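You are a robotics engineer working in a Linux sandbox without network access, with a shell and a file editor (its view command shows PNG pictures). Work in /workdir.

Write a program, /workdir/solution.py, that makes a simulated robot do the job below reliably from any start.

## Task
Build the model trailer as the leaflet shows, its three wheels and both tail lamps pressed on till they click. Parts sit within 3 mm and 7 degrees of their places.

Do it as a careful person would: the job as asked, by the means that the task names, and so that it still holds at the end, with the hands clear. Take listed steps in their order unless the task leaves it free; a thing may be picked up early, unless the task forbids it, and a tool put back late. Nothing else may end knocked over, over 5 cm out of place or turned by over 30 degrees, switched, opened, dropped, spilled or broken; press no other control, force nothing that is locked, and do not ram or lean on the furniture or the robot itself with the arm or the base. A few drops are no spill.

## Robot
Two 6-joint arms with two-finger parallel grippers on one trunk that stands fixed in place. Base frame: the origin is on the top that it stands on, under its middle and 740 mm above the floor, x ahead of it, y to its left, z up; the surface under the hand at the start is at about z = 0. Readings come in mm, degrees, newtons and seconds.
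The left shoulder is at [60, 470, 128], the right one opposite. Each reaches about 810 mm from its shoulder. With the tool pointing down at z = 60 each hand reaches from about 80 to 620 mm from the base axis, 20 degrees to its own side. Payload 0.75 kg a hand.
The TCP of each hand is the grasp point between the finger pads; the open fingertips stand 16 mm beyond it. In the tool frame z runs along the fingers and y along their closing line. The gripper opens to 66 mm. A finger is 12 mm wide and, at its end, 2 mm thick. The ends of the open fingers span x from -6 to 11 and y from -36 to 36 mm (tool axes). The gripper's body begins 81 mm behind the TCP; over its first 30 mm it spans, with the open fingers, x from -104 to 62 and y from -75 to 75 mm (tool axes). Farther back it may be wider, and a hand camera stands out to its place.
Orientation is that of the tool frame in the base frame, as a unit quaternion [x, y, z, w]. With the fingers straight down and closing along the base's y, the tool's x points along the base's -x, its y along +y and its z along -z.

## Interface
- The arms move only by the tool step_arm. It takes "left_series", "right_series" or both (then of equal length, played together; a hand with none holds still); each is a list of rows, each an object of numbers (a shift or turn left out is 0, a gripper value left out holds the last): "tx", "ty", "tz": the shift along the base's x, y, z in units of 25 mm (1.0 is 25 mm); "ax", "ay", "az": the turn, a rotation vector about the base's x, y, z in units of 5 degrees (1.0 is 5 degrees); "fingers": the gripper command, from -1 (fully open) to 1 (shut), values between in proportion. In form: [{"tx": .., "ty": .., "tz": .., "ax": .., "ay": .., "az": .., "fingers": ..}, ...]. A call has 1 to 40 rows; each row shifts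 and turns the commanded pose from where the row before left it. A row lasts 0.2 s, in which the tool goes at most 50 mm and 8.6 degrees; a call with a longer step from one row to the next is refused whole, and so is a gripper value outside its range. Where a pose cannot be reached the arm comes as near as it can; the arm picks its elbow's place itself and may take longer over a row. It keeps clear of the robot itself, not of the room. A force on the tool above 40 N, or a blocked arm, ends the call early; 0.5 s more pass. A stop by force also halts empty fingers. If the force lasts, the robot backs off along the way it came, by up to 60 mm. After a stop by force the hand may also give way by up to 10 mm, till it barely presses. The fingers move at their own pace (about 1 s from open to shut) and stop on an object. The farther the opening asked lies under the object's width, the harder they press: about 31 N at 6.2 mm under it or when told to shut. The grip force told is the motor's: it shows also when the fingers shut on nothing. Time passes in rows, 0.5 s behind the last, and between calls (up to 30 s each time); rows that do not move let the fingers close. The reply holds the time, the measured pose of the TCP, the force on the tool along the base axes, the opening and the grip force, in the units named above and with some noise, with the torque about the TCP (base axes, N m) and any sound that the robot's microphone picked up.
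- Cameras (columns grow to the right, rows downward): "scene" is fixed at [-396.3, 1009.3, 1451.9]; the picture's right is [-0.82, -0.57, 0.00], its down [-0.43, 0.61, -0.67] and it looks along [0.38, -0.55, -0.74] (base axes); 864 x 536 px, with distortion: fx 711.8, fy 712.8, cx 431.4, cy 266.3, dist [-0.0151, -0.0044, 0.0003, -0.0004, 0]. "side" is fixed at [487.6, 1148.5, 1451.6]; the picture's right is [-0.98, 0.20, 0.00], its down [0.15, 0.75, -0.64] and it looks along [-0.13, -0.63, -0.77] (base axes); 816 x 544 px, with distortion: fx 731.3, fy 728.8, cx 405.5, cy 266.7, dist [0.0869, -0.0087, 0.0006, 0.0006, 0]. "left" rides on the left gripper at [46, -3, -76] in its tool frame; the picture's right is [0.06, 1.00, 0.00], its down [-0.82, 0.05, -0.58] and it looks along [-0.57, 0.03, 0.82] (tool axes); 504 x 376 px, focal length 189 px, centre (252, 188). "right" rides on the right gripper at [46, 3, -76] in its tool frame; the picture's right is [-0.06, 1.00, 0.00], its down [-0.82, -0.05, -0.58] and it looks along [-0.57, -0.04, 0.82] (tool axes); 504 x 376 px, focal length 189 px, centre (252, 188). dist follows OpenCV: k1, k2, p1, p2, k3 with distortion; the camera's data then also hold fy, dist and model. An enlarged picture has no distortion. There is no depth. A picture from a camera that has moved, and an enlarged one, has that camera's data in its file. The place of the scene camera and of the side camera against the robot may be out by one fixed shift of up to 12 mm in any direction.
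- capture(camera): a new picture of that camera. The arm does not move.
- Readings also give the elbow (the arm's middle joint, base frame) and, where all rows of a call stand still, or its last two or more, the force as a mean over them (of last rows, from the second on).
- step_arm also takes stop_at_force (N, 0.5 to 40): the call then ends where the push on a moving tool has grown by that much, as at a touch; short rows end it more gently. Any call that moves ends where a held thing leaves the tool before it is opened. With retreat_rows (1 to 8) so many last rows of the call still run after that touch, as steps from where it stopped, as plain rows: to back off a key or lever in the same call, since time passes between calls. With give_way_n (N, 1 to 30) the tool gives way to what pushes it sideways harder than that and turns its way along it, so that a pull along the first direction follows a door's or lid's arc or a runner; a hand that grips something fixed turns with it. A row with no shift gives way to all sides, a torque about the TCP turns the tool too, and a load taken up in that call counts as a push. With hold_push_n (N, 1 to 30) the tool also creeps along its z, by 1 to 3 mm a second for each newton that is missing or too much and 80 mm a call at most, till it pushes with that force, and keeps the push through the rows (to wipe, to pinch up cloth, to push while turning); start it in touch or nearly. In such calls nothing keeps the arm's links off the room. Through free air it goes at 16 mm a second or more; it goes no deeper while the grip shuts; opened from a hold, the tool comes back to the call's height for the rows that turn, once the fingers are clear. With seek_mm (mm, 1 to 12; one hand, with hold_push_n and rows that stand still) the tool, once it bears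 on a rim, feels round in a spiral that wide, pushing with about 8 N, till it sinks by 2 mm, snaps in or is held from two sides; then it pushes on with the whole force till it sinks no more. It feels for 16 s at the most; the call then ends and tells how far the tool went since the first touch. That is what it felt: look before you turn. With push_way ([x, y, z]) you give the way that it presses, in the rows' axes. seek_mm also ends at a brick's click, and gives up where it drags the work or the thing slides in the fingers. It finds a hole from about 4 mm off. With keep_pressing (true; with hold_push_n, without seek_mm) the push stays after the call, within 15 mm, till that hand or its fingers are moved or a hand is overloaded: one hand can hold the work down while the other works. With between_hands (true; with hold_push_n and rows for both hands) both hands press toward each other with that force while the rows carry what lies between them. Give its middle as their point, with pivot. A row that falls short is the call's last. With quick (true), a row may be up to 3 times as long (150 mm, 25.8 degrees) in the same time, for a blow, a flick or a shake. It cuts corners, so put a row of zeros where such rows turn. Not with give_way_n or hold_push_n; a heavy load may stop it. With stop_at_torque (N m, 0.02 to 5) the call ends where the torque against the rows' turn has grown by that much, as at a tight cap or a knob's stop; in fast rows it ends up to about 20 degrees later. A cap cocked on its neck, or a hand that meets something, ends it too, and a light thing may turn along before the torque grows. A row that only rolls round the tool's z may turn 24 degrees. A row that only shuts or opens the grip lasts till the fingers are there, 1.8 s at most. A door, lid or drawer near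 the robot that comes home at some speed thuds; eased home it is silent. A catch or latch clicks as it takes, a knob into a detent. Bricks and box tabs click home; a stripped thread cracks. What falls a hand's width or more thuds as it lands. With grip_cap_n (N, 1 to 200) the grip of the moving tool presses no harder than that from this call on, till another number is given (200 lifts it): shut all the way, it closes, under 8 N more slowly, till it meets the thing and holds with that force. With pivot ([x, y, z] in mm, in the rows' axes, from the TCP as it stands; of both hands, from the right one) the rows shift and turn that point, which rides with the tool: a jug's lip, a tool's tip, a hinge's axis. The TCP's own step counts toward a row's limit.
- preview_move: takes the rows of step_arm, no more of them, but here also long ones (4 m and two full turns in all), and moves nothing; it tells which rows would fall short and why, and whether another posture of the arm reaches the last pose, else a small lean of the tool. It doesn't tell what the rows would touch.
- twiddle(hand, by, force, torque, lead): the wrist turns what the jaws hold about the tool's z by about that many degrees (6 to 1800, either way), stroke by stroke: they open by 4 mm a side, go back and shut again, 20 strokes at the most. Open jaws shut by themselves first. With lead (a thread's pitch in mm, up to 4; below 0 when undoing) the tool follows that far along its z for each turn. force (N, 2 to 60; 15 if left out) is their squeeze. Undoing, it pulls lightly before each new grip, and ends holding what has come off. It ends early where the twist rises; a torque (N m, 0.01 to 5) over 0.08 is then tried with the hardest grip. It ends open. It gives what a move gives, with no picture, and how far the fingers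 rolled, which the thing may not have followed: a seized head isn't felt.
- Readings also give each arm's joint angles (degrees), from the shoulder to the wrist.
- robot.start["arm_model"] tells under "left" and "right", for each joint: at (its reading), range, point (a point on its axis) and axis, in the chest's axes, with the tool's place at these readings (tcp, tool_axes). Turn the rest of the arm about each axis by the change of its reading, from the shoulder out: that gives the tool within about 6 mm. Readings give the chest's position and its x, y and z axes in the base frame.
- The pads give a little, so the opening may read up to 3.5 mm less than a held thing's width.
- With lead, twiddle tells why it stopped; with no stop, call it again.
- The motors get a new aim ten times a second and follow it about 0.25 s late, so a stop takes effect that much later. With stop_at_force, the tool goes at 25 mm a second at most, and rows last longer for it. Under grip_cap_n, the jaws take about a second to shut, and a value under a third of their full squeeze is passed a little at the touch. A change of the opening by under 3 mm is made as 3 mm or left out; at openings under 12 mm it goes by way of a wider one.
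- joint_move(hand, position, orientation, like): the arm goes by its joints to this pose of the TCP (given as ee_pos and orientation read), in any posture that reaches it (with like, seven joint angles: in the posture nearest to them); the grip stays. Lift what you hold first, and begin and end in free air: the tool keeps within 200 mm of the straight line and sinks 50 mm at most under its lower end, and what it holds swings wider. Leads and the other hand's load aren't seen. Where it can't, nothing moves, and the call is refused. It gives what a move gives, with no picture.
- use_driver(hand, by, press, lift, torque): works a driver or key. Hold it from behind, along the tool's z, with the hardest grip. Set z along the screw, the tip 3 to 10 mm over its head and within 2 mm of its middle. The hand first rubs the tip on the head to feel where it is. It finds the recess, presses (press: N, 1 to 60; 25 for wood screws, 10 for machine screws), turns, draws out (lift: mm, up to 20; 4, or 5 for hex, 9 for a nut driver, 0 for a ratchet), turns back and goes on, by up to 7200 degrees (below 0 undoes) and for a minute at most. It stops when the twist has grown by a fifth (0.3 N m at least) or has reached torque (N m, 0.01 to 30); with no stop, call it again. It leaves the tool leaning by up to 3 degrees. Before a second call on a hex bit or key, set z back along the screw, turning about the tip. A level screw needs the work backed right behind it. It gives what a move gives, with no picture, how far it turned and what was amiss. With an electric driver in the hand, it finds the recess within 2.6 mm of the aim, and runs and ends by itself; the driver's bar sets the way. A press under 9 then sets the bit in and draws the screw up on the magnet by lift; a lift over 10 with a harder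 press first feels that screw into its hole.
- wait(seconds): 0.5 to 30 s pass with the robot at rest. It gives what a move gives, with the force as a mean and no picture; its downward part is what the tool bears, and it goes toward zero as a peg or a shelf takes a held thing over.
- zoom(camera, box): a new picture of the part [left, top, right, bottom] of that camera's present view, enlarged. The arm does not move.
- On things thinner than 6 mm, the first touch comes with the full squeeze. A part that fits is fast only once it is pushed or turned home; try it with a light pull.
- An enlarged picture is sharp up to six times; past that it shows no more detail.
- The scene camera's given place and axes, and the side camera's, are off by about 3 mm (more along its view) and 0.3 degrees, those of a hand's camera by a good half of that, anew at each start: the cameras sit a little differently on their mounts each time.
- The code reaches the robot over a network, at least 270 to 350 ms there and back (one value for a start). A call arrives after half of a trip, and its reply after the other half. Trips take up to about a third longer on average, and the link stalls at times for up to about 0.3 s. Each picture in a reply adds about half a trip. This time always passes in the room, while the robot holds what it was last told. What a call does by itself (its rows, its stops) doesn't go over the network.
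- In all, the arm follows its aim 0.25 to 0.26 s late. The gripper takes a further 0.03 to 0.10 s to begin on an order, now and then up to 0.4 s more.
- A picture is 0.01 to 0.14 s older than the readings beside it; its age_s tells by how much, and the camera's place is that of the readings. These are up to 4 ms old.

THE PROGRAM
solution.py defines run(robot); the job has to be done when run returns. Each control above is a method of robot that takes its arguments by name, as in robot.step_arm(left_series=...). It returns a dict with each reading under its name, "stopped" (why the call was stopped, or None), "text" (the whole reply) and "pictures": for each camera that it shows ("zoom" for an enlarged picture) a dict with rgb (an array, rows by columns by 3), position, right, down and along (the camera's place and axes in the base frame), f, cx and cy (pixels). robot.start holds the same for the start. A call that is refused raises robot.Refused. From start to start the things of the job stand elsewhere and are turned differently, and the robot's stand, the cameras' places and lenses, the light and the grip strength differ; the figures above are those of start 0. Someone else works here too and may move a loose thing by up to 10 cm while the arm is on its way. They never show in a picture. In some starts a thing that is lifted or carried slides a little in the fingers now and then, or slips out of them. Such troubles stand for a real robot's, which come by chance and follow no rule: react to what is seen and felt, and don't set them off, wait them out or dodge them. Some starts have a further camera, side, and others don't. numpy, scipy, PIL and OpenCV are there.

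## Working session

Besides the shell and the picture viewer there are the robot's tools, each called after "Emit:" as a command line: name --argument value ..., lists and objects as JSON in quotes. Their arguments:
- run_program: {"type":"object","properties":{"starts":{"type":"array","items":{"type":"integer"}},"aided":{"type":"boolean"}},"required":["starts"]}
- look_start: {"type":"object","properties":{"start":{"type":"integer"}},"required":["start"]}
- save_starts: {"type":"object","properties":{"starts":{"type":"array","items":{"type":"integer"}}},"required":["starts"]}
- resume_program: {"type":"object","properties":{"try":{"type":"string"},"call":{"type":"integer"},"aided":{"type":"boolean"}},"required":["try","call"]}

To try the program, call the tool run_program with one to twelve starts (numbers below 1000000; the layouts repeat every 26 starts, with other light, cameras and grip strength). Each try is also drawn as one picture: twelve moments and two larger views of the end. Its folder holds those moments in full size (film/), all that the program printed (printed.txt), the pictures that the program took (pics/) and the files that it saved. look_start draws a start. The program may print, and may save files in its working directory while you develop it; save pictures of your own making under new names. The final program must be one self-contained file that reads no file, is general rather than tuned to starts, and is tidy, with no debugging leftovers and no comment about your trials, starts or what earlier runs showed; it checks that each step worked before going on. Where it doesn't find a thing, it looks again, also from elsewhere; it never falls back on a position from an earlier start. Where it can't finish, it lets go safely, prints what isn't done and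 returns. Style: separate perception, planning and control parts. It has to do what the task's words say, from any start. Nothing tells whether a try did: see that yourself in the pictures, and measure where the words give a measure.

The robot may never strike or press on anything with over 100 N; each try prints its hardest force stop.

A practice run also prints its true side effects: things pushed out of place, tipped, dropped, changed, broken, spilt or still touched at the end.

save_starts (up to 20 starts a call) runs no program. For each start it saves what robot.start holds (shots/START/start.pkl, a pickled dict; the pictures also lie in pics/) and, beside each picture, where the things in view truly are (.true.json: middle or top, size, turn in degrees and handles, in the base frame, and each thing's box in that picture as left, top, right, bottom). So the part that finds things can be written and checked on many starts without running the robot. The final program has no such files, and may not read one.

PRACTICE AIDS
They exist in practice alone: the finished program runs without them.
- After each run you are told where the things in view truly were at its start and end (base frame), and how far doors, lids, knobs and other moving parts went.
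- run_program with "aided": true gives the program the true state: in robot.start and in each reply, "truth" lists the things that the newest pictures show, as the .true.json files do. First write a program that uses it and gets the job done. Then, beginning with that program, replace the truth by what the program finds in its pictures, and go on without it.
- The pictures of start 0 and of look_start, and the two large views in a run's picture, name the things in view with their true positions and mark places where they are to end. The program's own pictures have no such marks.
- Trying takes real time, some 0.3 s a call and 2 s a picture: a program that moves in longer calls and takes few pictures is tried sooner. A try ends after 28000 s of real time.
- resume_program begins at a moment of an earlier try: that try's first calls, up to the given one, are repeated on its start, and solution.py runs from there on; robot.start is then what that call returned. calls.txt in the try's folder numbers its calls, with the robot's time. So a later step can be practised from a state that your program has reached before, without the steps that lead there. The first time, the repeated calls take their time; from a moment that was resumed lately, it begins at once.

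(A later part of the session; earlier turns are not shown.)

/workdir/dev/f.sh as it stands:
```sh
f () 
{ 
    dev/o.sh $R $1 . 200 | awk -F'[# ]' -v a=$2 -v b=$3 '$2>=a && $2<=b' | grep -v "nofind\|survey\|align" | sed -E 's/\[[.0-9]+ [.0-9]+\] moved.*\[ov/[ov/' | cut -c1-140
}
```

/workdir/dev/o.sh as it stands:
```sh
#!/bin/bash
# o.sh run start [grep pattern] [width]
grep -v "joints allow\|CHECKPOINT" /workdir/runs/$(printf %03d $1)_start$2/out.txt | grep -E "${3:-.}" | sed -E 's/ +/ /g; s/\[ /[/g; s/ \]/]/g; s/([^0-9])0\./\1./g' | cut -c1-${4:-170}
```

```bash
cd /workdir; R=28; . dev/f.sh; f 139 120 300; echo;  f 139 537 590
```

```text
#121 250s gripped 18.90 20 miss [.26 .38 .61] [.64 .42 .89]
#122 252s hold 14.20
#126 263s track right .92 672 [.69 -.96 -.27 -.1 -.07 .07] [ov65]
#130 263s gauge .97 off [1.18 52.53 18.28 1.02 -.2 .] inhand [.02 -.26 -.08 1.15 -. .05] [ov66]
#130 263s hold 13.81
#135 272s gauge 1.01 off [-.5 1.71 13.22 .33 -.17 .] inhand [-.24 -.18 .5 .59 -. .24] [ov67]
#140 276s gauge 1.03 off [-.36 1.25 11.17 1.48 .02 .] inhand [.16 -.24 -.22 .74 -. .2] [ov68]
#145 280s gauge 1.04 off [.36 -1.24 12.41 1.87 -.28 .] inhand [. -.3 -.01 .91 -.01 .33] [ov69]
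#150 289s gauge 1.05 off [-.33 -1.69 9.47 2.95 -.42 .] inhand [.09 .02 -.06 .02 -.01 .12] [ov70]
#150 289s ENTER left wheel 0 sunk 1.51 [.28 -.86 -.05]
#155 298s gauge 1.04 off [-.1 -1.59 8.86 4.15 -.25 .] inhand [.02 -.01 -.07 .01 -. .07] [ov71]
#155 298s ENTER left wheel 1 sunk 2.09 [1.01 -3.41 .45]
#157 302s hold 13.32
#162 305s gauge 1.02 off [.29 1.98 13.77 -.27 .21 .] inhand [.11 .02 -.1 -.15 -. -.02] [ov72]
#167 309s gauge 1.03 off [-.36 -.26 13.63 -.32 .01 .] inhand [-.11 -.01 .13 .04 . -.02] [ov73]
#172 318s gauge 1.03 off [-.22 -1.35 9.73 1.03 -.19 -.] inhand [.01 . -.03 .02 -. .04] [ov74]
#172 318s ENTER left wheel 3 sunk 1.26 [.21 -.96 .08]
#177 327s gauge 1.02 off [-.29 -1.77 9.68 2.36 -.37 -.] inhand [. -. .1 .04 -. .03] [ov75]
#177 327s ENTER left wheel 4 sunk 1.30 [1.26 -4.59 .35]
#182 336s gauge 1.00 off [-.18 -1.75 9.3 3.56 -.47 -.] inhand [.02 -.02 -.05 -.01 -. .06] [ov76]
#182 336s ENTER left wheel 5 sunk 1.66 [.67 -3.9 .58]
#184 341s hold 13.35
#189 344s gauge .97 off [.6 1.7 13.68 -.23 .09 .] inhand [.11 .03 -.18 -.15 -. -.01] [ov77]
#194 347s gauge 1.00 off [-.79 -.06 13.67 -.22 .14 .] inhand [-.13 .01 .13 .07 .01 -.16] [ov78]
#199 356s gauge .94 off [-.98 -1.63 10. 1.19 -.7 -.] inhand [.12 -.06 .04 .06 -.01 .27] [ov79]
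#199 356s ENTER left wheel 6 sunk .99 [.16 -1.83 .37]
#204 365s gauge .95 off [-2.87 -1.87 10.06 2.38 -.88 -.] inhand [-.02 .05 .04 -.08 . -.08] [ov80]
#204 365s ENTER left wheel 7 sunk .92 [.3 -4.61 .99]
#209 374s gauge .99 off [-2.18 -1.93 9.98 3.17 -.42 -.] inhand [-.05 -.03 -.03 .06 -. .04] [ov81]
#209 374s ENTER left wheel 8 sunk .99 [-.23 -2.99 .87]
#212 380s TROUBLE the left wheel would not go in
#220 398s track right .88 716 [-.43 -.56 -.1 -.1 .09 .08] [ov82]
#221 403s hold 13.34
#221 403s hold 12.73
#221 403s hold 13.34
#225 412s track right .92 662 [.97 -.36 -.22 -.07 -.06 .04] [ov83]
#229 412s gauge 1.00 off [-.08 53.3 19.56 -2.69 1.15 .] inhand [-.08 .75 -.11 -2.19 .01 -.96] [ov84]
#229 412s hold 13.75
#234 421s gauge 1.00 off [.18 1.11 12.47 -.33 -.11 -.] inhand [.07 .05 .05 -.18 -. .03] [ov85]
#239 425s gauge 1.00 off [-.49 .59 10.9 .1 .3 .] inhand [-.14 . .1 -.06 . -.16] [ov86]
#244 433s gauge .99 off [-.44 -1.75 10.22 .63 -.19 -.] inhand [.06 -.03 . .15 -. .16] [ov87]
#244 433s ENTER left wheel 0 sunk .78 [.44 -1. .13]
#249 442s gauge .99 off [-.26 -1.46 9.31 2.11 -.67 -.] inhand [-.01 -.04 -.03 .14 -. .07] [ov88]
#249 442s ENTER left wheel 1 sunk 1.67 [1.02 -4.32 .61]
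#254 451s gauge 1.00 off [-.12 -1.47 8.98 3.06 -.31 -.] inhand [.05 -.07 -.02 .25 -. .1] [ov89]
#254 451s ENTER left wheel 2 sunk 1.99 [.63 -1.8 .41]
#256 456s hold 13.72
#261 459s gauge 1.00 off [-.54 2.16 13.56 -.48 .04 .] inhand [.12 .22 -.2 -.69 . -.28] [ov90]
#266 463s gauge .97 off [.63 -.57 14.39 -1.11 .23 .] inhand [-.05 .03 .02 -.2 . -.08] [ov91]
#271 467s gauge .98 off [.14 -.49 14.43 -1.34 .04 .] inhand [-.01 .05 .1 -.18 -. -.04] [ov92]
#276 475s gauge .96 off [-.1 -.46 4.18 1.47 .09 -.] inhand [-.04 -.06 -.04 .23 -. .09] [ov93]
#276 475s ENTER left wheel 3 sunk 6.81 [-.04 .02 .15]
#284 487s inspect left wheel 1.02 off [-.02 -.46 2.69 .17 .21 -.] 1.02 [-.08 -.73 1.84 3.83 -.61 -.] [.96 .92] [ov94]
#284 487s bring left 51 [. . -1.] 4 [245. 22. 10.] 180.00
#288 499s track left .92 673 [.03 -.08 -.14 .02 .03 .06] [ov95]
#292 508s gripped chassis 50.70 [-.31 .35 -.89 .13 . .11]
#294 512s carried 50.70 [5.1 -15.2 -3.5]
#299 519s track left .92 672 [.01 1.44 -.06 -.05 .01 -.67] [ov96]
#299 519s === plan wheel right wheel left 36.92 20 [-1. . .] [-73. 43. 57. 7. 78. -69.]

#537 879s inspect left tail lamp .87 off [-.04 .06 .03 .01 -.01 .11] .89 [-.09 .14 -.07 .34 .23 .86] [.94 .93] [ov144]
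#537 879s === plan tail lamp None right 36.92 18 [-.13 . -.99] [69. 18. 108. 5. 60. 10.]
#539 892s refit tail lamp .94 [.32 -1.31 -5.52 2.11 -4.93 1.18] bottom -.33 [ov145]
#539 892s TROUBLE the tail lamp lies otherwise than it seemed
#550 915s track left .91 630 [-.14 .74 .03 -.01 .05 -.04] [ov146]
#551 919s TROUBLE no grasp takes the right tail lamp to its place
#557 929s track left .89 630 [-.45 .31 .03 .03 .16 .02] [ov147]
#561 936s found tail lamp .98 [199.11 -530.15 13.57] [-. . 1.] [ov148]
#561 936s === plan tail lamp None right 36.91 18 [-.13 . -.99] [69. 18. 107. 5. 61. 10.]
#563 944s refit tail lamp .95 [.25 -1.25 -3.67 -.65 -4.86 1.01] bottom 1.74 [ov150]
#563 944s TROUBLE the tail lamp lies otherwise than it seemed
#573 962s track left .92 627 [.52 -.3 .01 -.03 .02 .09] [ov151]
#574 966s === plan tail lamp None right 35.42 18 [.26 . -.97] [68. 22. 102. 6. 69. 9.]
#576 972s refit tail lamp .97 [-.48 -1.75 -1.17 -5.94 3.15 -1.51] bottom .01 [ov152]
#579 976s refit tail lamp .99 [-.05 .08 .42 -.42 .18 -.63] bottom .37 [ov153]
#582 983s gripped 17.30 18 miss [.71 -.33 1.04] [-.1 .26 -1.26]
#588 1003s === plan tail lamp right tail lamp right 37.36 18 [-.26 . -.97] [84. 25. 86. -13. 67. 93.]
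#590 1010s refit tail lamp .91 [-1.3 -.92 .23 -.01 -. .38] bottom .23 [ov154]
```

```bash
cd /workdir; cat dev/show.py; python dev/show.py 28_131:98,99,102 28_135:94
```

```text
import sys,os,glob,cv2,numpy as np
sys.path.insert(0,'/workdir/dev'); from view import sheet
if os.path.exists('/tmp/v.png'): os.remove('/tmp/v.png')
ims=[];L=[]
for a in sys.argv[1:]:
    r,n=a.split(':'); a,b=r.split('_'); d=f'/workdir/runs/{int(a):03d}_start{b}'
    d=glob.glob(d)[0] if glob.glob(d) else glob.glob(f'/workdir/runs/{int(a):03d}_*')[0]
    for k in n.split(','):
        ks=range(int(k.split('-')[0]),int(k.split('-')[-1])+1)
        for k in ks:
            im=cv2.imread(f'{d}/ov/{k}.jpg')
            if im is None: continue
            for x in range(0,im.shape[1],504): ims.append(im[:,x:x+504,::-1]); L.append(f'{r}:{k}')
n=len(ims); cols=n if n<=3 else 2 if n==4 else 3 if n<=9 else 4
sheet(ims,'/tmp/v.png',cols,w=None if cols<4 else 420,labels=L)
```

View /tmp/v.png

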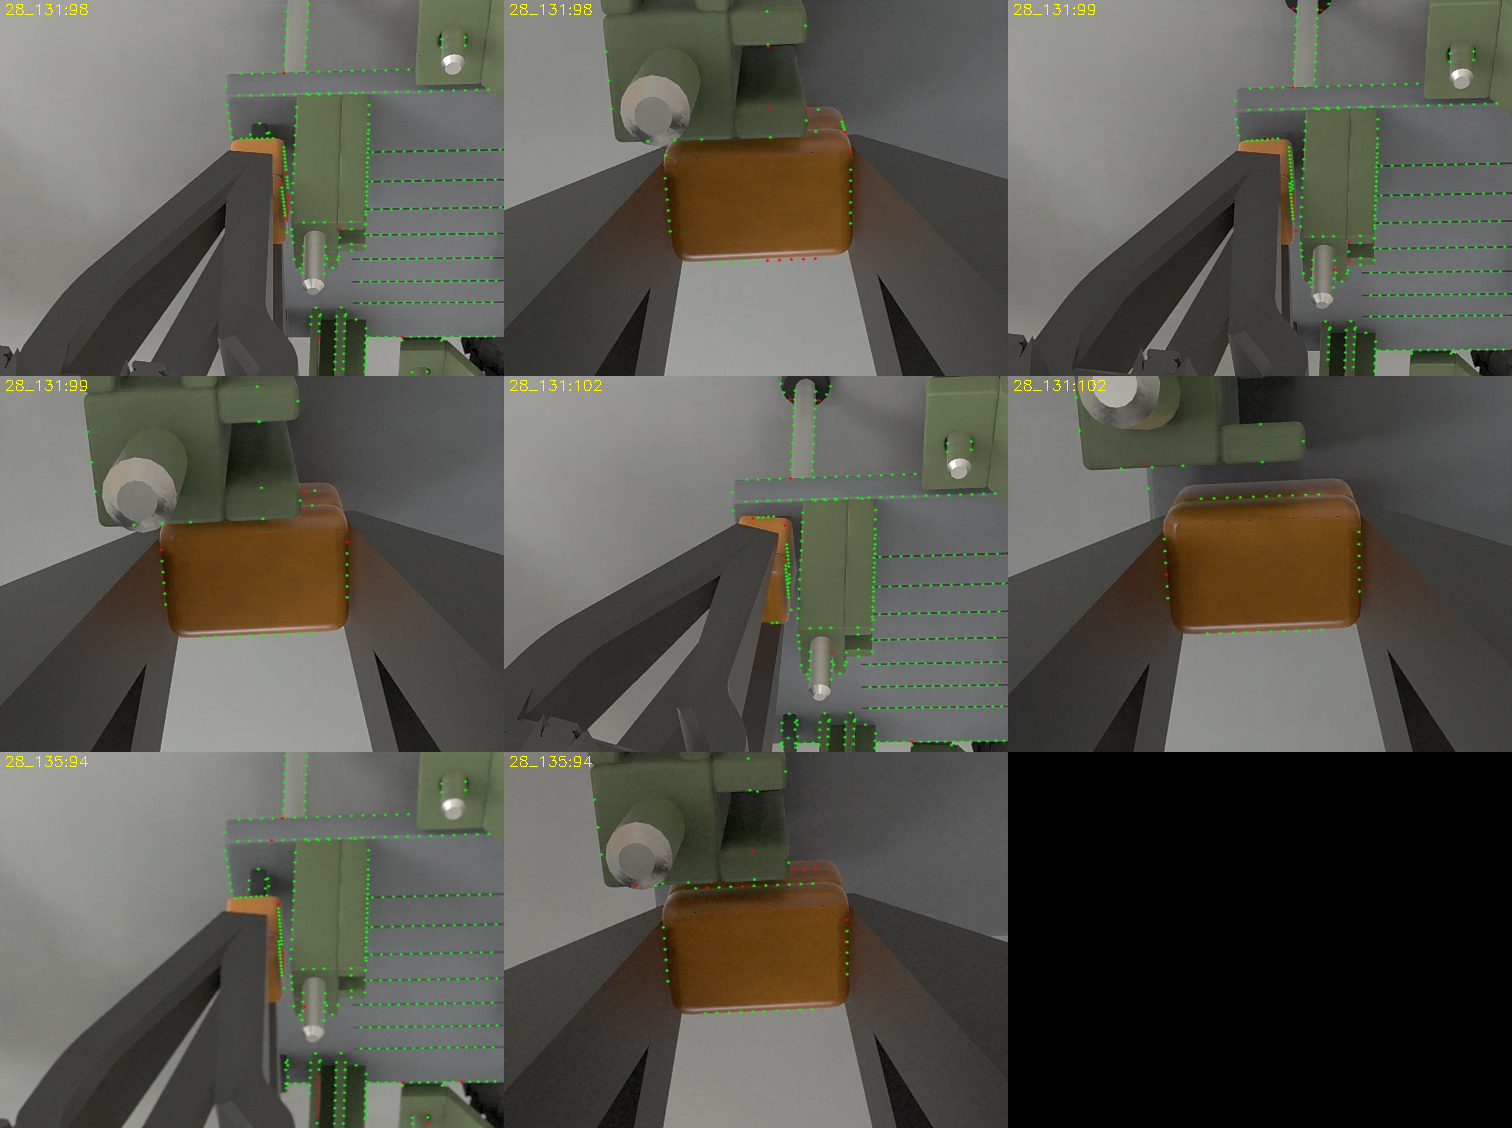

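```bash
cd /workdir; cat src/00_head.py src/05_kin.py src/10_shape.py src/12_models.py
```

```text
"""Builds the model trailer with two soft arms, guided by their hand cameras.

The file has five parts: geometry, the shapes of the things, perception, control
of the arms, and planning with the steps of the leaflet. Lengths are in mm and
angles in degrees; a pose is a 4 x 4 matrix.
"""
import contextlib
import copy
import functools
import itertools

import cv2
import numpy as np
from scipy.spatial.distance import cdist
from scipy.spatial.transform import Rotation

cv2.setNumThreads(1)

# =============================================================================
# Geometry
# =============================================================================

RAD = np.pi / 180
X, Y, Z = np.eye(3)


def unit(v):
    v = np.asarray(v, float)
    return v / np.maximum(np.linalg.norm(v, axis=-1, keepdims=True), 1e-12)


def norm(v):
    return float(np.linalg.norm(v))


def wrap(angle, period=360):
    return (angle + period / 2) % period - period / 2


def pose(rotation=None, position=(0, 0, 0)):
    T = np.eye(4)
    if rotation is not None:
        T[:3, :3] = rotation
    T[:3, 3] = position
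    return T


def shift(x=0., y=0., z=0.):
    return pose(None, (x, y, z))


def turn(rotvec):
    return pose(cv2.Rodrigues(np.asarray(rotvec, float) * RAD)[0])


def rot_x(angle):
    return turn(X * angle)


def rot_y(angle):
    return turn(Y * angle)


def rot_z(angle):
    return turn(Z * angle)


def inv(T):
    return pose(T[:3, :3].T, -T[:3, :3].T @ T[:3, 3])


def apply(T, points):
    return np.asarray(points, float) @ T[:3, :3].T + T[:3, 3]


def yaw_of(T):
    return np.arctan2(T[1, 0], T[0, 0]) / RAD


def angle_between(a, b):
    return np.arccos(np.clip(unit(a) @ unit(b), -1, 1)) / RAD


def nudged(T, step):
    """T shifted by step[:3] and turned about its own origin by step[3:] (outer axes)."""
    return pose(turn(step[3:])[:3, :3] @ T[:3, :3], T[:3, 3] + step[:3])


def difference(A, B):
    """The step that nudges pose A to pose B."""
    rotvec = Rotation.from_matrix(B[:3, :3] @ A[:3, :3].T).as_rotvec(degrees=True)
    return np.concatenate([B[:3, 3] - A[:3, 3], rotvec])


def aligning(a, b):
    """The shortest turn that takes direction a to direction b."""
    axis = np.cross(unit(a), unit(b))
    if norm(axis) < 1e-9:
        axis = np.cross(a, X if abs(unit(a)[0]) < 0.9 else Y)
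    return turn(unit(axis) * angle_between(a, b))


def lattice(*ticks):
    return np.array(list(itertools.product(*ticks)), float)


def level(T, z=0.):
    """T set upright on a surface at height z."""
    return shift(T[0, 3], T[1, 3], z) @ rot_z(yaw_of(T))


# =============================================================================
# The arm's build
# =============================================================================

JOINT_AXES = (Z, Y, Y, Z, Y, Z)
LINKS = [shift(*p) for p in ((0, 0, 0), (59.55, 0, 300), (0, 0, 300), (0, 0, 0), (0, 0, 0), (0, 0, 199.7))]
# The joints' ranges, less the stretched or folded elbow and the straight wrist.
JOINT_RANGES = np.array([(-170, 170), (-100, 66), (30, 159), (-170, 170), (12, 122), (-171, 171)])
# Round-topped posts (x, y to either side, z, radius) about an arm's foot, which the robot keeps its hand out of.
GUARDS = np.array([(-14, 68, 64, 49), (41, 27, 54, 75)])


def chain(shoulder, q):
    """The tool's pose at these joint angles, with each joint's place and axis."""
    T, places, axes = shift(*shoulder), [], []
    for angle, axis, link in zip(q, JOINT_AXES, LINKS):
        places.append(T[:3, 3])
        axes.append(T[:3, :3] @ axis)
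        T = T @ turn(axis * angle) @ link
    return T, np.array(places), np.array(axes)


def joints_for(shoulder, T):
    """The joint angles that give this tool pose, or come nearest to it."""
    wrist = apply(T, -LINKS[5][:3, 3]) - shoulder
    upper, fore = norm(LINKS[1][:3, 3]), LINKS[2][2, 3]
    crank = np.arcsin(LINKS[1][0, 3] / upper)
    bend = np.arccos(np.clip((wrist @ wrist - upper ** 2 - fore ** 2) / (2 * upper * fore), -1, 0.99))
    lean = np.arctan2(norm(wrist[:2]), wrist[2]) - np.arctan2(fore * np.sin(bend), upper + fore * np.cos(bend))
    q = np.array([np.arctan2(wrist[1], wrist[0]), lean - crank, bend + crank]) / RAD
    M = (rot_z(q[0]) @ rot_y(q[1] + q[2])).T @ T
    hand = np.arctan2(M[1, 2], M[0, 2]), np.arccos(np.clip(M[2, 2], -1, 1)), np.arctan2(M[2, 1], -M[2, 0])
    return np.concatenate([q, np.array(hand) / RAD])


def leeway(shoulder, q):
    """About how far the joints may turn till one is at its end, the elbow is beyond the table or the forearm at the trunk."""
    elbow = apply(rot_y(q[1]), LINKS[1][:3, 3])
    x, y, _ = shoulder + apply(rot_z(q[0]), elbow)
    ahead, aside, _ = apply(rot_z(-q[0]), -shoulder)
    trunk = np.hypot(aside, max(0, ahead - elbow[0] - LINKS[2][2, 3] * np.sin((q[1] + q[2]) * RAD)))
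    return min((q - JOINT_RANGES[:, 0]).min(), (JOINT_RANGES[:, 1] - q).min(), (555 - abs(y)) / 5, (x + 80) / 5, (trunk - 45) / 2)


def guard_room(shoulder, points):
    """How far these points are from the guards of an arm's foot."""
    x, y, z = (points - shoulder * (1, 1, 0)).T[..., None]
    return (np.hypot(np.hypot(x - GUARDS[:, 0], abs(y) - GUARDS[:, 1]), np.maximum(z - GUARDS[:, 2], 0)) - GUARDS[:, 3]).min()


def joint_loads(shoulder, q, force=np.zeros(3)):
    """The torques (N m) of the arm's weight on its joints, and those that a force of the tool takes."""
    T, places, axes = chain(shoulder, q)

    def torques(point, load, count=6):
        return (np.cross(point - places, load) * axes).sum(1) / 1000 * (np.arange(6) < count)

    weight = (torques(apply(T, -110 * Z), -8.8 * Z) + torques(places[2:4].mean(0), -6.4 * Z, 3)
              + torques((places[1] + 2 * places[2]) / 3, -7.8 * Z, 2))
    return weight, torques(apply(T, 10 * Z), force)


# =============================================================================
# Shapes: convex solids, which hide things and collide, and points on their edges
# =============================================================================

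CORNER, LIMB, GROOVE, PAINT = range(4)
OWN, ANY, DARKER, LIGHTER, STEEL = range(5)
SLABS = 5
FAR = 1e4


class Shape:
    """A rigid thing. Each solid is the cut of five slabs; each edge point holds its
    place, its tangent, the normals of its two faces, its rounding, its kind, its weight and
    its tint, which tells the colour inside the edge. A smooth thing shows no creases; clarity
    tells how well the edges show as against those of a plain box."""

    def __init__(self, spacing=2., smooth=False, clarity=1.):
        self.spacing, self.smooth, self.clarity, self.tint = spacing, smooth, clarity, OWN
        self.colour = self.telltale = None
        self.round = False
        self.edges = np.zeros((0, 16))
        self.normals = np.zeros((0, SLABS, 3))
        self.bounds = np.zeros((0, SLABS, 2))

    def solid(self, normals, bounds, T=np.eye(4)):
        spare = SLABS - len(normals)
        normals = np.array(list(normals) + [Z] * spare, float) @ T[:3, :3].T
        bounds = np.array(list(bounds) + [(-FAR, FAR)] * spare, float)
        self.normals = np.concatenate([self.normals, [normals]])
        self.bounds = np.concatenate([self.bounds, [bounds + (normals @ T[:3, 3])[:, None]]])

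    def points(self, places, tangents, faces_a, faces_b, rounding, kind, T, weight=1.):
        count = len(places)
        axes = [np.broadcast_to(v, (count, 3)) @ T[:3, :3].T for v in (tangents, faces_a, faces_b)]
        rows = np.hstack([apply(T, places), *axes, np.tile([rounding, kind, weight, self.tint], (count, 1))])
        self.edges = np.vstack([self.edges, rows])

    def line(self, a, b, face_a, face_b, rounding=0., kind=CORNER, T=np.eye(4), weight=1.):
        a, b = np.array(a, float), np.array(b, float)
        count = max(1, int(round(norm(b - a) / self.spacing - 0.6)))
        places = a + (np.arange(count)[:, None] + 1) / (count + 1) * (b - a)
        if kind == CORNER:
            places = places - rounding * (np.array(face_a) + face_b)
        self.points(places, unit(b - a), face_a, face_b, rounding, kind, T, weight)

    def box_edges(self, lo, hi, rounding=0.5, skip="", T=np.eye(4), weight=1.):
        """The edges of a box, but for those of the faces named in skip, as in "-z +x"."""
        ends = np.array([lo, hi], float)
        for along in range(3):
            i, j = (along + 1) % 3, (along + 2) % 3
            for si, sj in itertools.product((0, 1), repeat=2):
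                if "-+"[si] + "xyz"[i] in skip or "-+"[sj] + "xyz"[j] in skip:
                    continue
                a, b = ends[0] + rounding, ends[1] - rounding
                a[i] = b[i] = ends[si, i]
                a[j] = b[j] = ends[sj, j]
                self.line(a, b, np.eye(3)[i] * (2 * si - 1), np.eye(3)[j] * (2 * sj - 1),
                          rounding, T=T, weight=weight)

    def block(self, lo, hi, T=np.eye(4)):
        self.solid(np.eye(3), zip(lo, hi), T)

    def box(self, lo, hi, rounding=0.5, skip="", T=np.eye(4), weight=1.):
        self.block(lo, hi, T)
        self.box_edges(lo, hi, rounding, skip, T, weight)

    def pocket(self, outer, inner, z0, z1, T=np.eye(4)):
        """Four walls round a rectangle; outer and inner are half sizes."""
        (ox, oy), (ix, iy) = outer, inner
        self.box_edges((-ox, -oy, z0), (ox, oy, z1), 0.7, T=T)
        for half in (T, T @ rot_z(180)):
            self.block((ix, -oy, z0), (ox, oy, z1), half)
            self.block((-ox, iy, z0), (ox, oy, z1), half)
            for z, face, rounding in ((z1, Z, 0.5), (z0 + 0.1, -Z, 0.3)):
                self.line((ix, -iy, z), (ix, iy, z), face, -X, rounding, T=half)
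                self.line((-ix, iy, z), (ix, iy, z), face, -Y, rounding, T=half)

    def ring(self, radius, z, face=1, wall=1, rounding=0., kind=CORNER, T=np.eye(4), weight=1.):
        """A circle round z between a flat face (1 up, -1 down) and a wall (1 outer, -1 inner)."""
        count = max(10, int(2 * np.pi * radius / self.spacing))
        angles = np.arange(count) * 2 * np.pi / count
        out = np.stack([np.cos(angles), np.sin(angles), 0 * angles], 1)
        places = out * (radius - wall * rounding) + Z * (z - face * rounding)
        second = face * Z if kind == PAINT else wall * out
        self.points(places, np.cross(face * Z, out), face * Z, second, rounding, kind, T, weight)

    def drum(self, radius, z0, z1, T=np.eye(4)):
        sides = [rot_z(45 * k)[:3, 0] for k in range(4)]
        self.solid(sides + [Z], [(-0.93 * radius, 0.93 * radius)] * 4 + [(z0, z1)], T)

    def rod(self, radius, z0, z1, T=np.eye(4), weight=1.):
        """A cylinder round z, with its two outlines."""
        self.drum(radius, z0, z1, T)
        for a, b in ((z0, z1), (z1, z0)):
            self.line(Z * a, Z * b, X, Y, radius, LIMB, T, weight)

    def add(self, other, T=np.eye(4), edges=True):
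        R = T[:3, :3]
        for normals, bounds in zip(other.normals, other.bounds):
            self.solid(normals, bounds, T)
        if edges:
            e = other.edges
            moved = [apply(T, e[:, :3])] + [e[:, k:k + 3] @ R.T for k in (3, 6, 9)] + [e[:, 12:]]
            self.edges = np.vstack([self.edges, np.hstack(moved)])
        return self

    def surface(self):
        """The places of the edge points on the surface."""
        e = self.edges[self.edges[:, 13] == CORNER]
        return e[:, :3] + e[:, 12:13] * (e[:, 6:9] + e[:, 9:12])

    def outline(self, eye):
        """The edge points that face an eye: their rows, places, outward directions and how surely they
        show. A smooth face loses its colour at a glancing angle."""
        e = self.edges
        place, tangent, a, b, kind = e[:, :3], e[:, 3:6], e[:, 6:9], e[:, 9:12], e[:, 13]
        rounding = e[:, 12:13]
        to_eye = eye - place
        sight = unit(to_eye)
        see_a, see_b = ((face * to_eye).sum(1) - e[:, 12] > 0.025 * norm(eye) for face in (a, b))
        out = unit(np.cross(tangent, sight))
        limb = kind == LIMB
        out[(kind == CORNER) & ((out * (a + b)).sum(1) < 0)] *= -1
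        across = to_eye - tangent * (to_eye * tangent).sum(1, keepdims=True)
        sine = np.minimum(rounding / np.linalg.norm(across, axis=1, keepdims=True), 0.9)
        grazing = np.sqrt(1 - sine ** 2) * out + sine * unit(across)
        crease = see_a & see_b & ~limb
        places = place + rounding * np.where(crease[:, None], unit(a + b), grazing)
        facing = np.maximum((a * sight).sum(1), (b * sight).sum(1))
        blurred = crease & (kind == CORNER) & self.smooth | (kind == PAINT) & (facing < 0.3)
        faint = crease & (kind == CORNER) | (facing < 0.25) & ~limb & self.smooth
        rows = np.flatnonzero((see_a | see_b | limb) & ~blurred & (np.abs((tangent * sight).sum(1)) < 0.97))
        return rows, places[rows], out[rows], np.where(faint, 0.3, 1)[rows]

    def hides(self, eye, points, grow=0., slack=0.4):
        """Whether a solid, grown by so much, lies between the eye and each point."""
        if not len(points) or not len(self.normals):
            return np.zeros(len(points), bool)
        rays = (points - eye).astype(np.float32)
        limit = 1 - slack / np.linalg.norm(rays, axis=1)
        enter = np.zeros((len(self.normals), len(rays)), np.float32)
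        leave = np.tile(limit, (len(self.normals), 1))
        for k in range(SLABS):
            normals = self.normals[:, k]
            rate = normals.astype(np.float32) @ rays.T
            rate[np.abs(rate) < 1e-6] = 1e-6
            lo, hi = ((self.bounds[:, k, side] + g - normals @ eye).astype(np.float32)[:, None] / rate
                      for side, g in ((0, -grow), (1, grow)))
            enter = np.maximum(enter, np.minimum(lo, hi))
            leave = np.minimum(leave, np.maximum(lo, hi))
        return (enter < leave).any(0)

    def clearance(self, points, solids=slice(None)):
        """About how far each point lies outside the shape; below 0 inside."""
        along = self.normals[solids] @ np.transpose(points)
        return np.maximum(self.bounds[solids, :, :1] - along, along - self.bounds[solids, :, 1:]).max(1).min(0)

    def least_clearance(self, points, most):
        """The clearance of the nearest of these points, up to so much."""
        lo, hi = points.min(0), points.max(0)
        middle, half = self.normals @ (lo + hi) / 2, np.abs(self.normals) @ (hi - lo) / 2
        near = (np.maximum(self.bounds[..., 0] - middle, middle - self.bounds[..., 1]) - half).max(1) < most
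        return min(most, self.clearance(points, near).min()) if near.any() else most


def mirrors(sx=(1, -1), sy=(1, -1)):
    return [np.diag([a, b, 1., 1.]) for a in sx for b in sy]


# The chassis frame lies on the table under the middle of the four posts, with x to the rear.
DECK = 47.
AXLE = shift(8, 0, 28)
TRAILER_TOP = 90.
CHASSIS_MIDDLE = np.array([-57, 0, DECK])


def chassis_shape():
    s = Shape(2.5)
    s.box((-114, -48, 41), (96, 48, DECK), 0.7)
    for y in range(-30, 31, 10):
        s.line((-68, y, DECK + 0.1), (68, y, DECK + 0.1), Z, Z, kind=GROOVE)
    s.pocket((25.5, 17.5), (22.5, 14.5), DECK, 53)
    for M in mirrors():
        s.box((70, 38, DECK), (80, 48, 79), 0.5, "-x -y", M)
        for a, b in ((-5, -2.4), (2.4, 5)):
            s.box((64, 43 + a, DECK), (70, 43 + b, 79), 0.4, "+x", M)
            s.box((75 + a, 32, DECK), (75 + b, 38, 79), 0.4, "+y", M)
        s.rod(2.4, 79, 90, M @ shift(75, 43))
        s.box((33, 48, 41), (45, 74, 45), 0.6, "-y", shift(8) @ M)
        s.rod(2.4, 45, 53, shift(8) @ M @ shift(39, 64))
    for M in mirrors(sx=(1,)):
        s.pocket((10.5, 17.5), (7.5, 15), DECK, 57, M @ shift(-99, 30.5))
        s.box((-7, 0, -7), (7, 53.8, 7), 1.2, "-y", AXLE @ M)
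        s.box((87, 32, DECK), (91, 40, 55), 0.5, "", M)
        for x in (82, -100):
            s.rod(2.5, 2, 41, M @ shift(x, 34))
            s.ring(6, 2, T=M @ shift(x, 34))
    s.box_edges((-13, -13, DECK), (13, 13, 57), 1.0, "-y +y", shift(-99))
    s.ring(10.35, 57, 1, -1, 0.3, T=shift(-99))
    s.block((-13, -13, DECK), (13, 13, 56.7), shift(-99))
    s.box((-191, -6, 35), (-114, 6, 45), 1., "+x -x")
    s.box((-152, -8, 31), (-136, 8, 46.8), 1.2)
    s.ring(6, 2, T=shift(-178))
    s.block((-210, -6, 33), (-191, 6, 54))
    return s


TIP = 16.2


def finger_corners(back):
    """The corners of a finger's cross section, so far behind its tip."""
    x0, x1, y0, y1 = -2 - 0.37 * back, 8.1 + 0.19 * back, 0.1 * back, 1.56 + 0.46 * back
    return np.array([(x, y, TIP - back) for x, y in ((x1, y0), (x1, y1), (x0, y1), (x0, y0))])


def finger_shape(side):
    """One finger in the tool frame, with its tip on the middle plane."""
    s = Shape(1.5)
    M = np.diag([1., side, 1., 1.])
    tip, root = finger_corners(0), finger_corners(20)
    faces = unit(np.cross(root - tip, np.roll(tip, -1, 0) - tip))
    s.solid(list(faces) + [Z], [(-FAR, n @ p) for n, p in zip(faces, tip)] + [(-60, TIP)], M)
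    s.block((-20, 6, -56), (28, 26, -42), M)
    for k in range(4):
        s.line(tip[k], root[k], faces[k - 1], faces[k], T=M)
        s.line(tip[k - 1], tip[k], faces[k - 1], Z, T=M, weight=2)
    return s


def hand_shape(camera):
    """The gripper's rail, its bracket and the wrist, with or without the camera."""
    s = Shape()
    if camera:
        s.block((25, -22, -125), (64, 22, -66))
    s.block((-25, -75, -112), (25, 75, -81))
    s.block((-104, -30, -140), (0, 30, -85))
    s.block((-35, -35, -230), (35, 35, -112))
    return s


def room_shape(stand):
    """What stands round the job: the trunk, the arms' bases, any wall beside the table, and the
    leaflet's stand with its foot at this x."""
    s = Shape()
    s.drum(26, 0, 1000)
    s.drum(54, 0, 60)
    for side in (1, -1):
        s.drum(65, 0, 170, shift(60, 470 * side))
        s.drum(104, 0, 94, shift(60, 470 * side))
        s.solid([side * Y], [(625, FAR)])
    s.solid([unit((1, 0, -0.4)), Y, Z], [(0, FAR), (-300, 280), (0, 340)], shift(stand))
    return s


CHASSIS = chassis_shape()
FINGERS = {side: finger_shape(side) for side in (1, -1)}
HAND, BARE_HAND = hand_shape(True), hand_shape(False)
```

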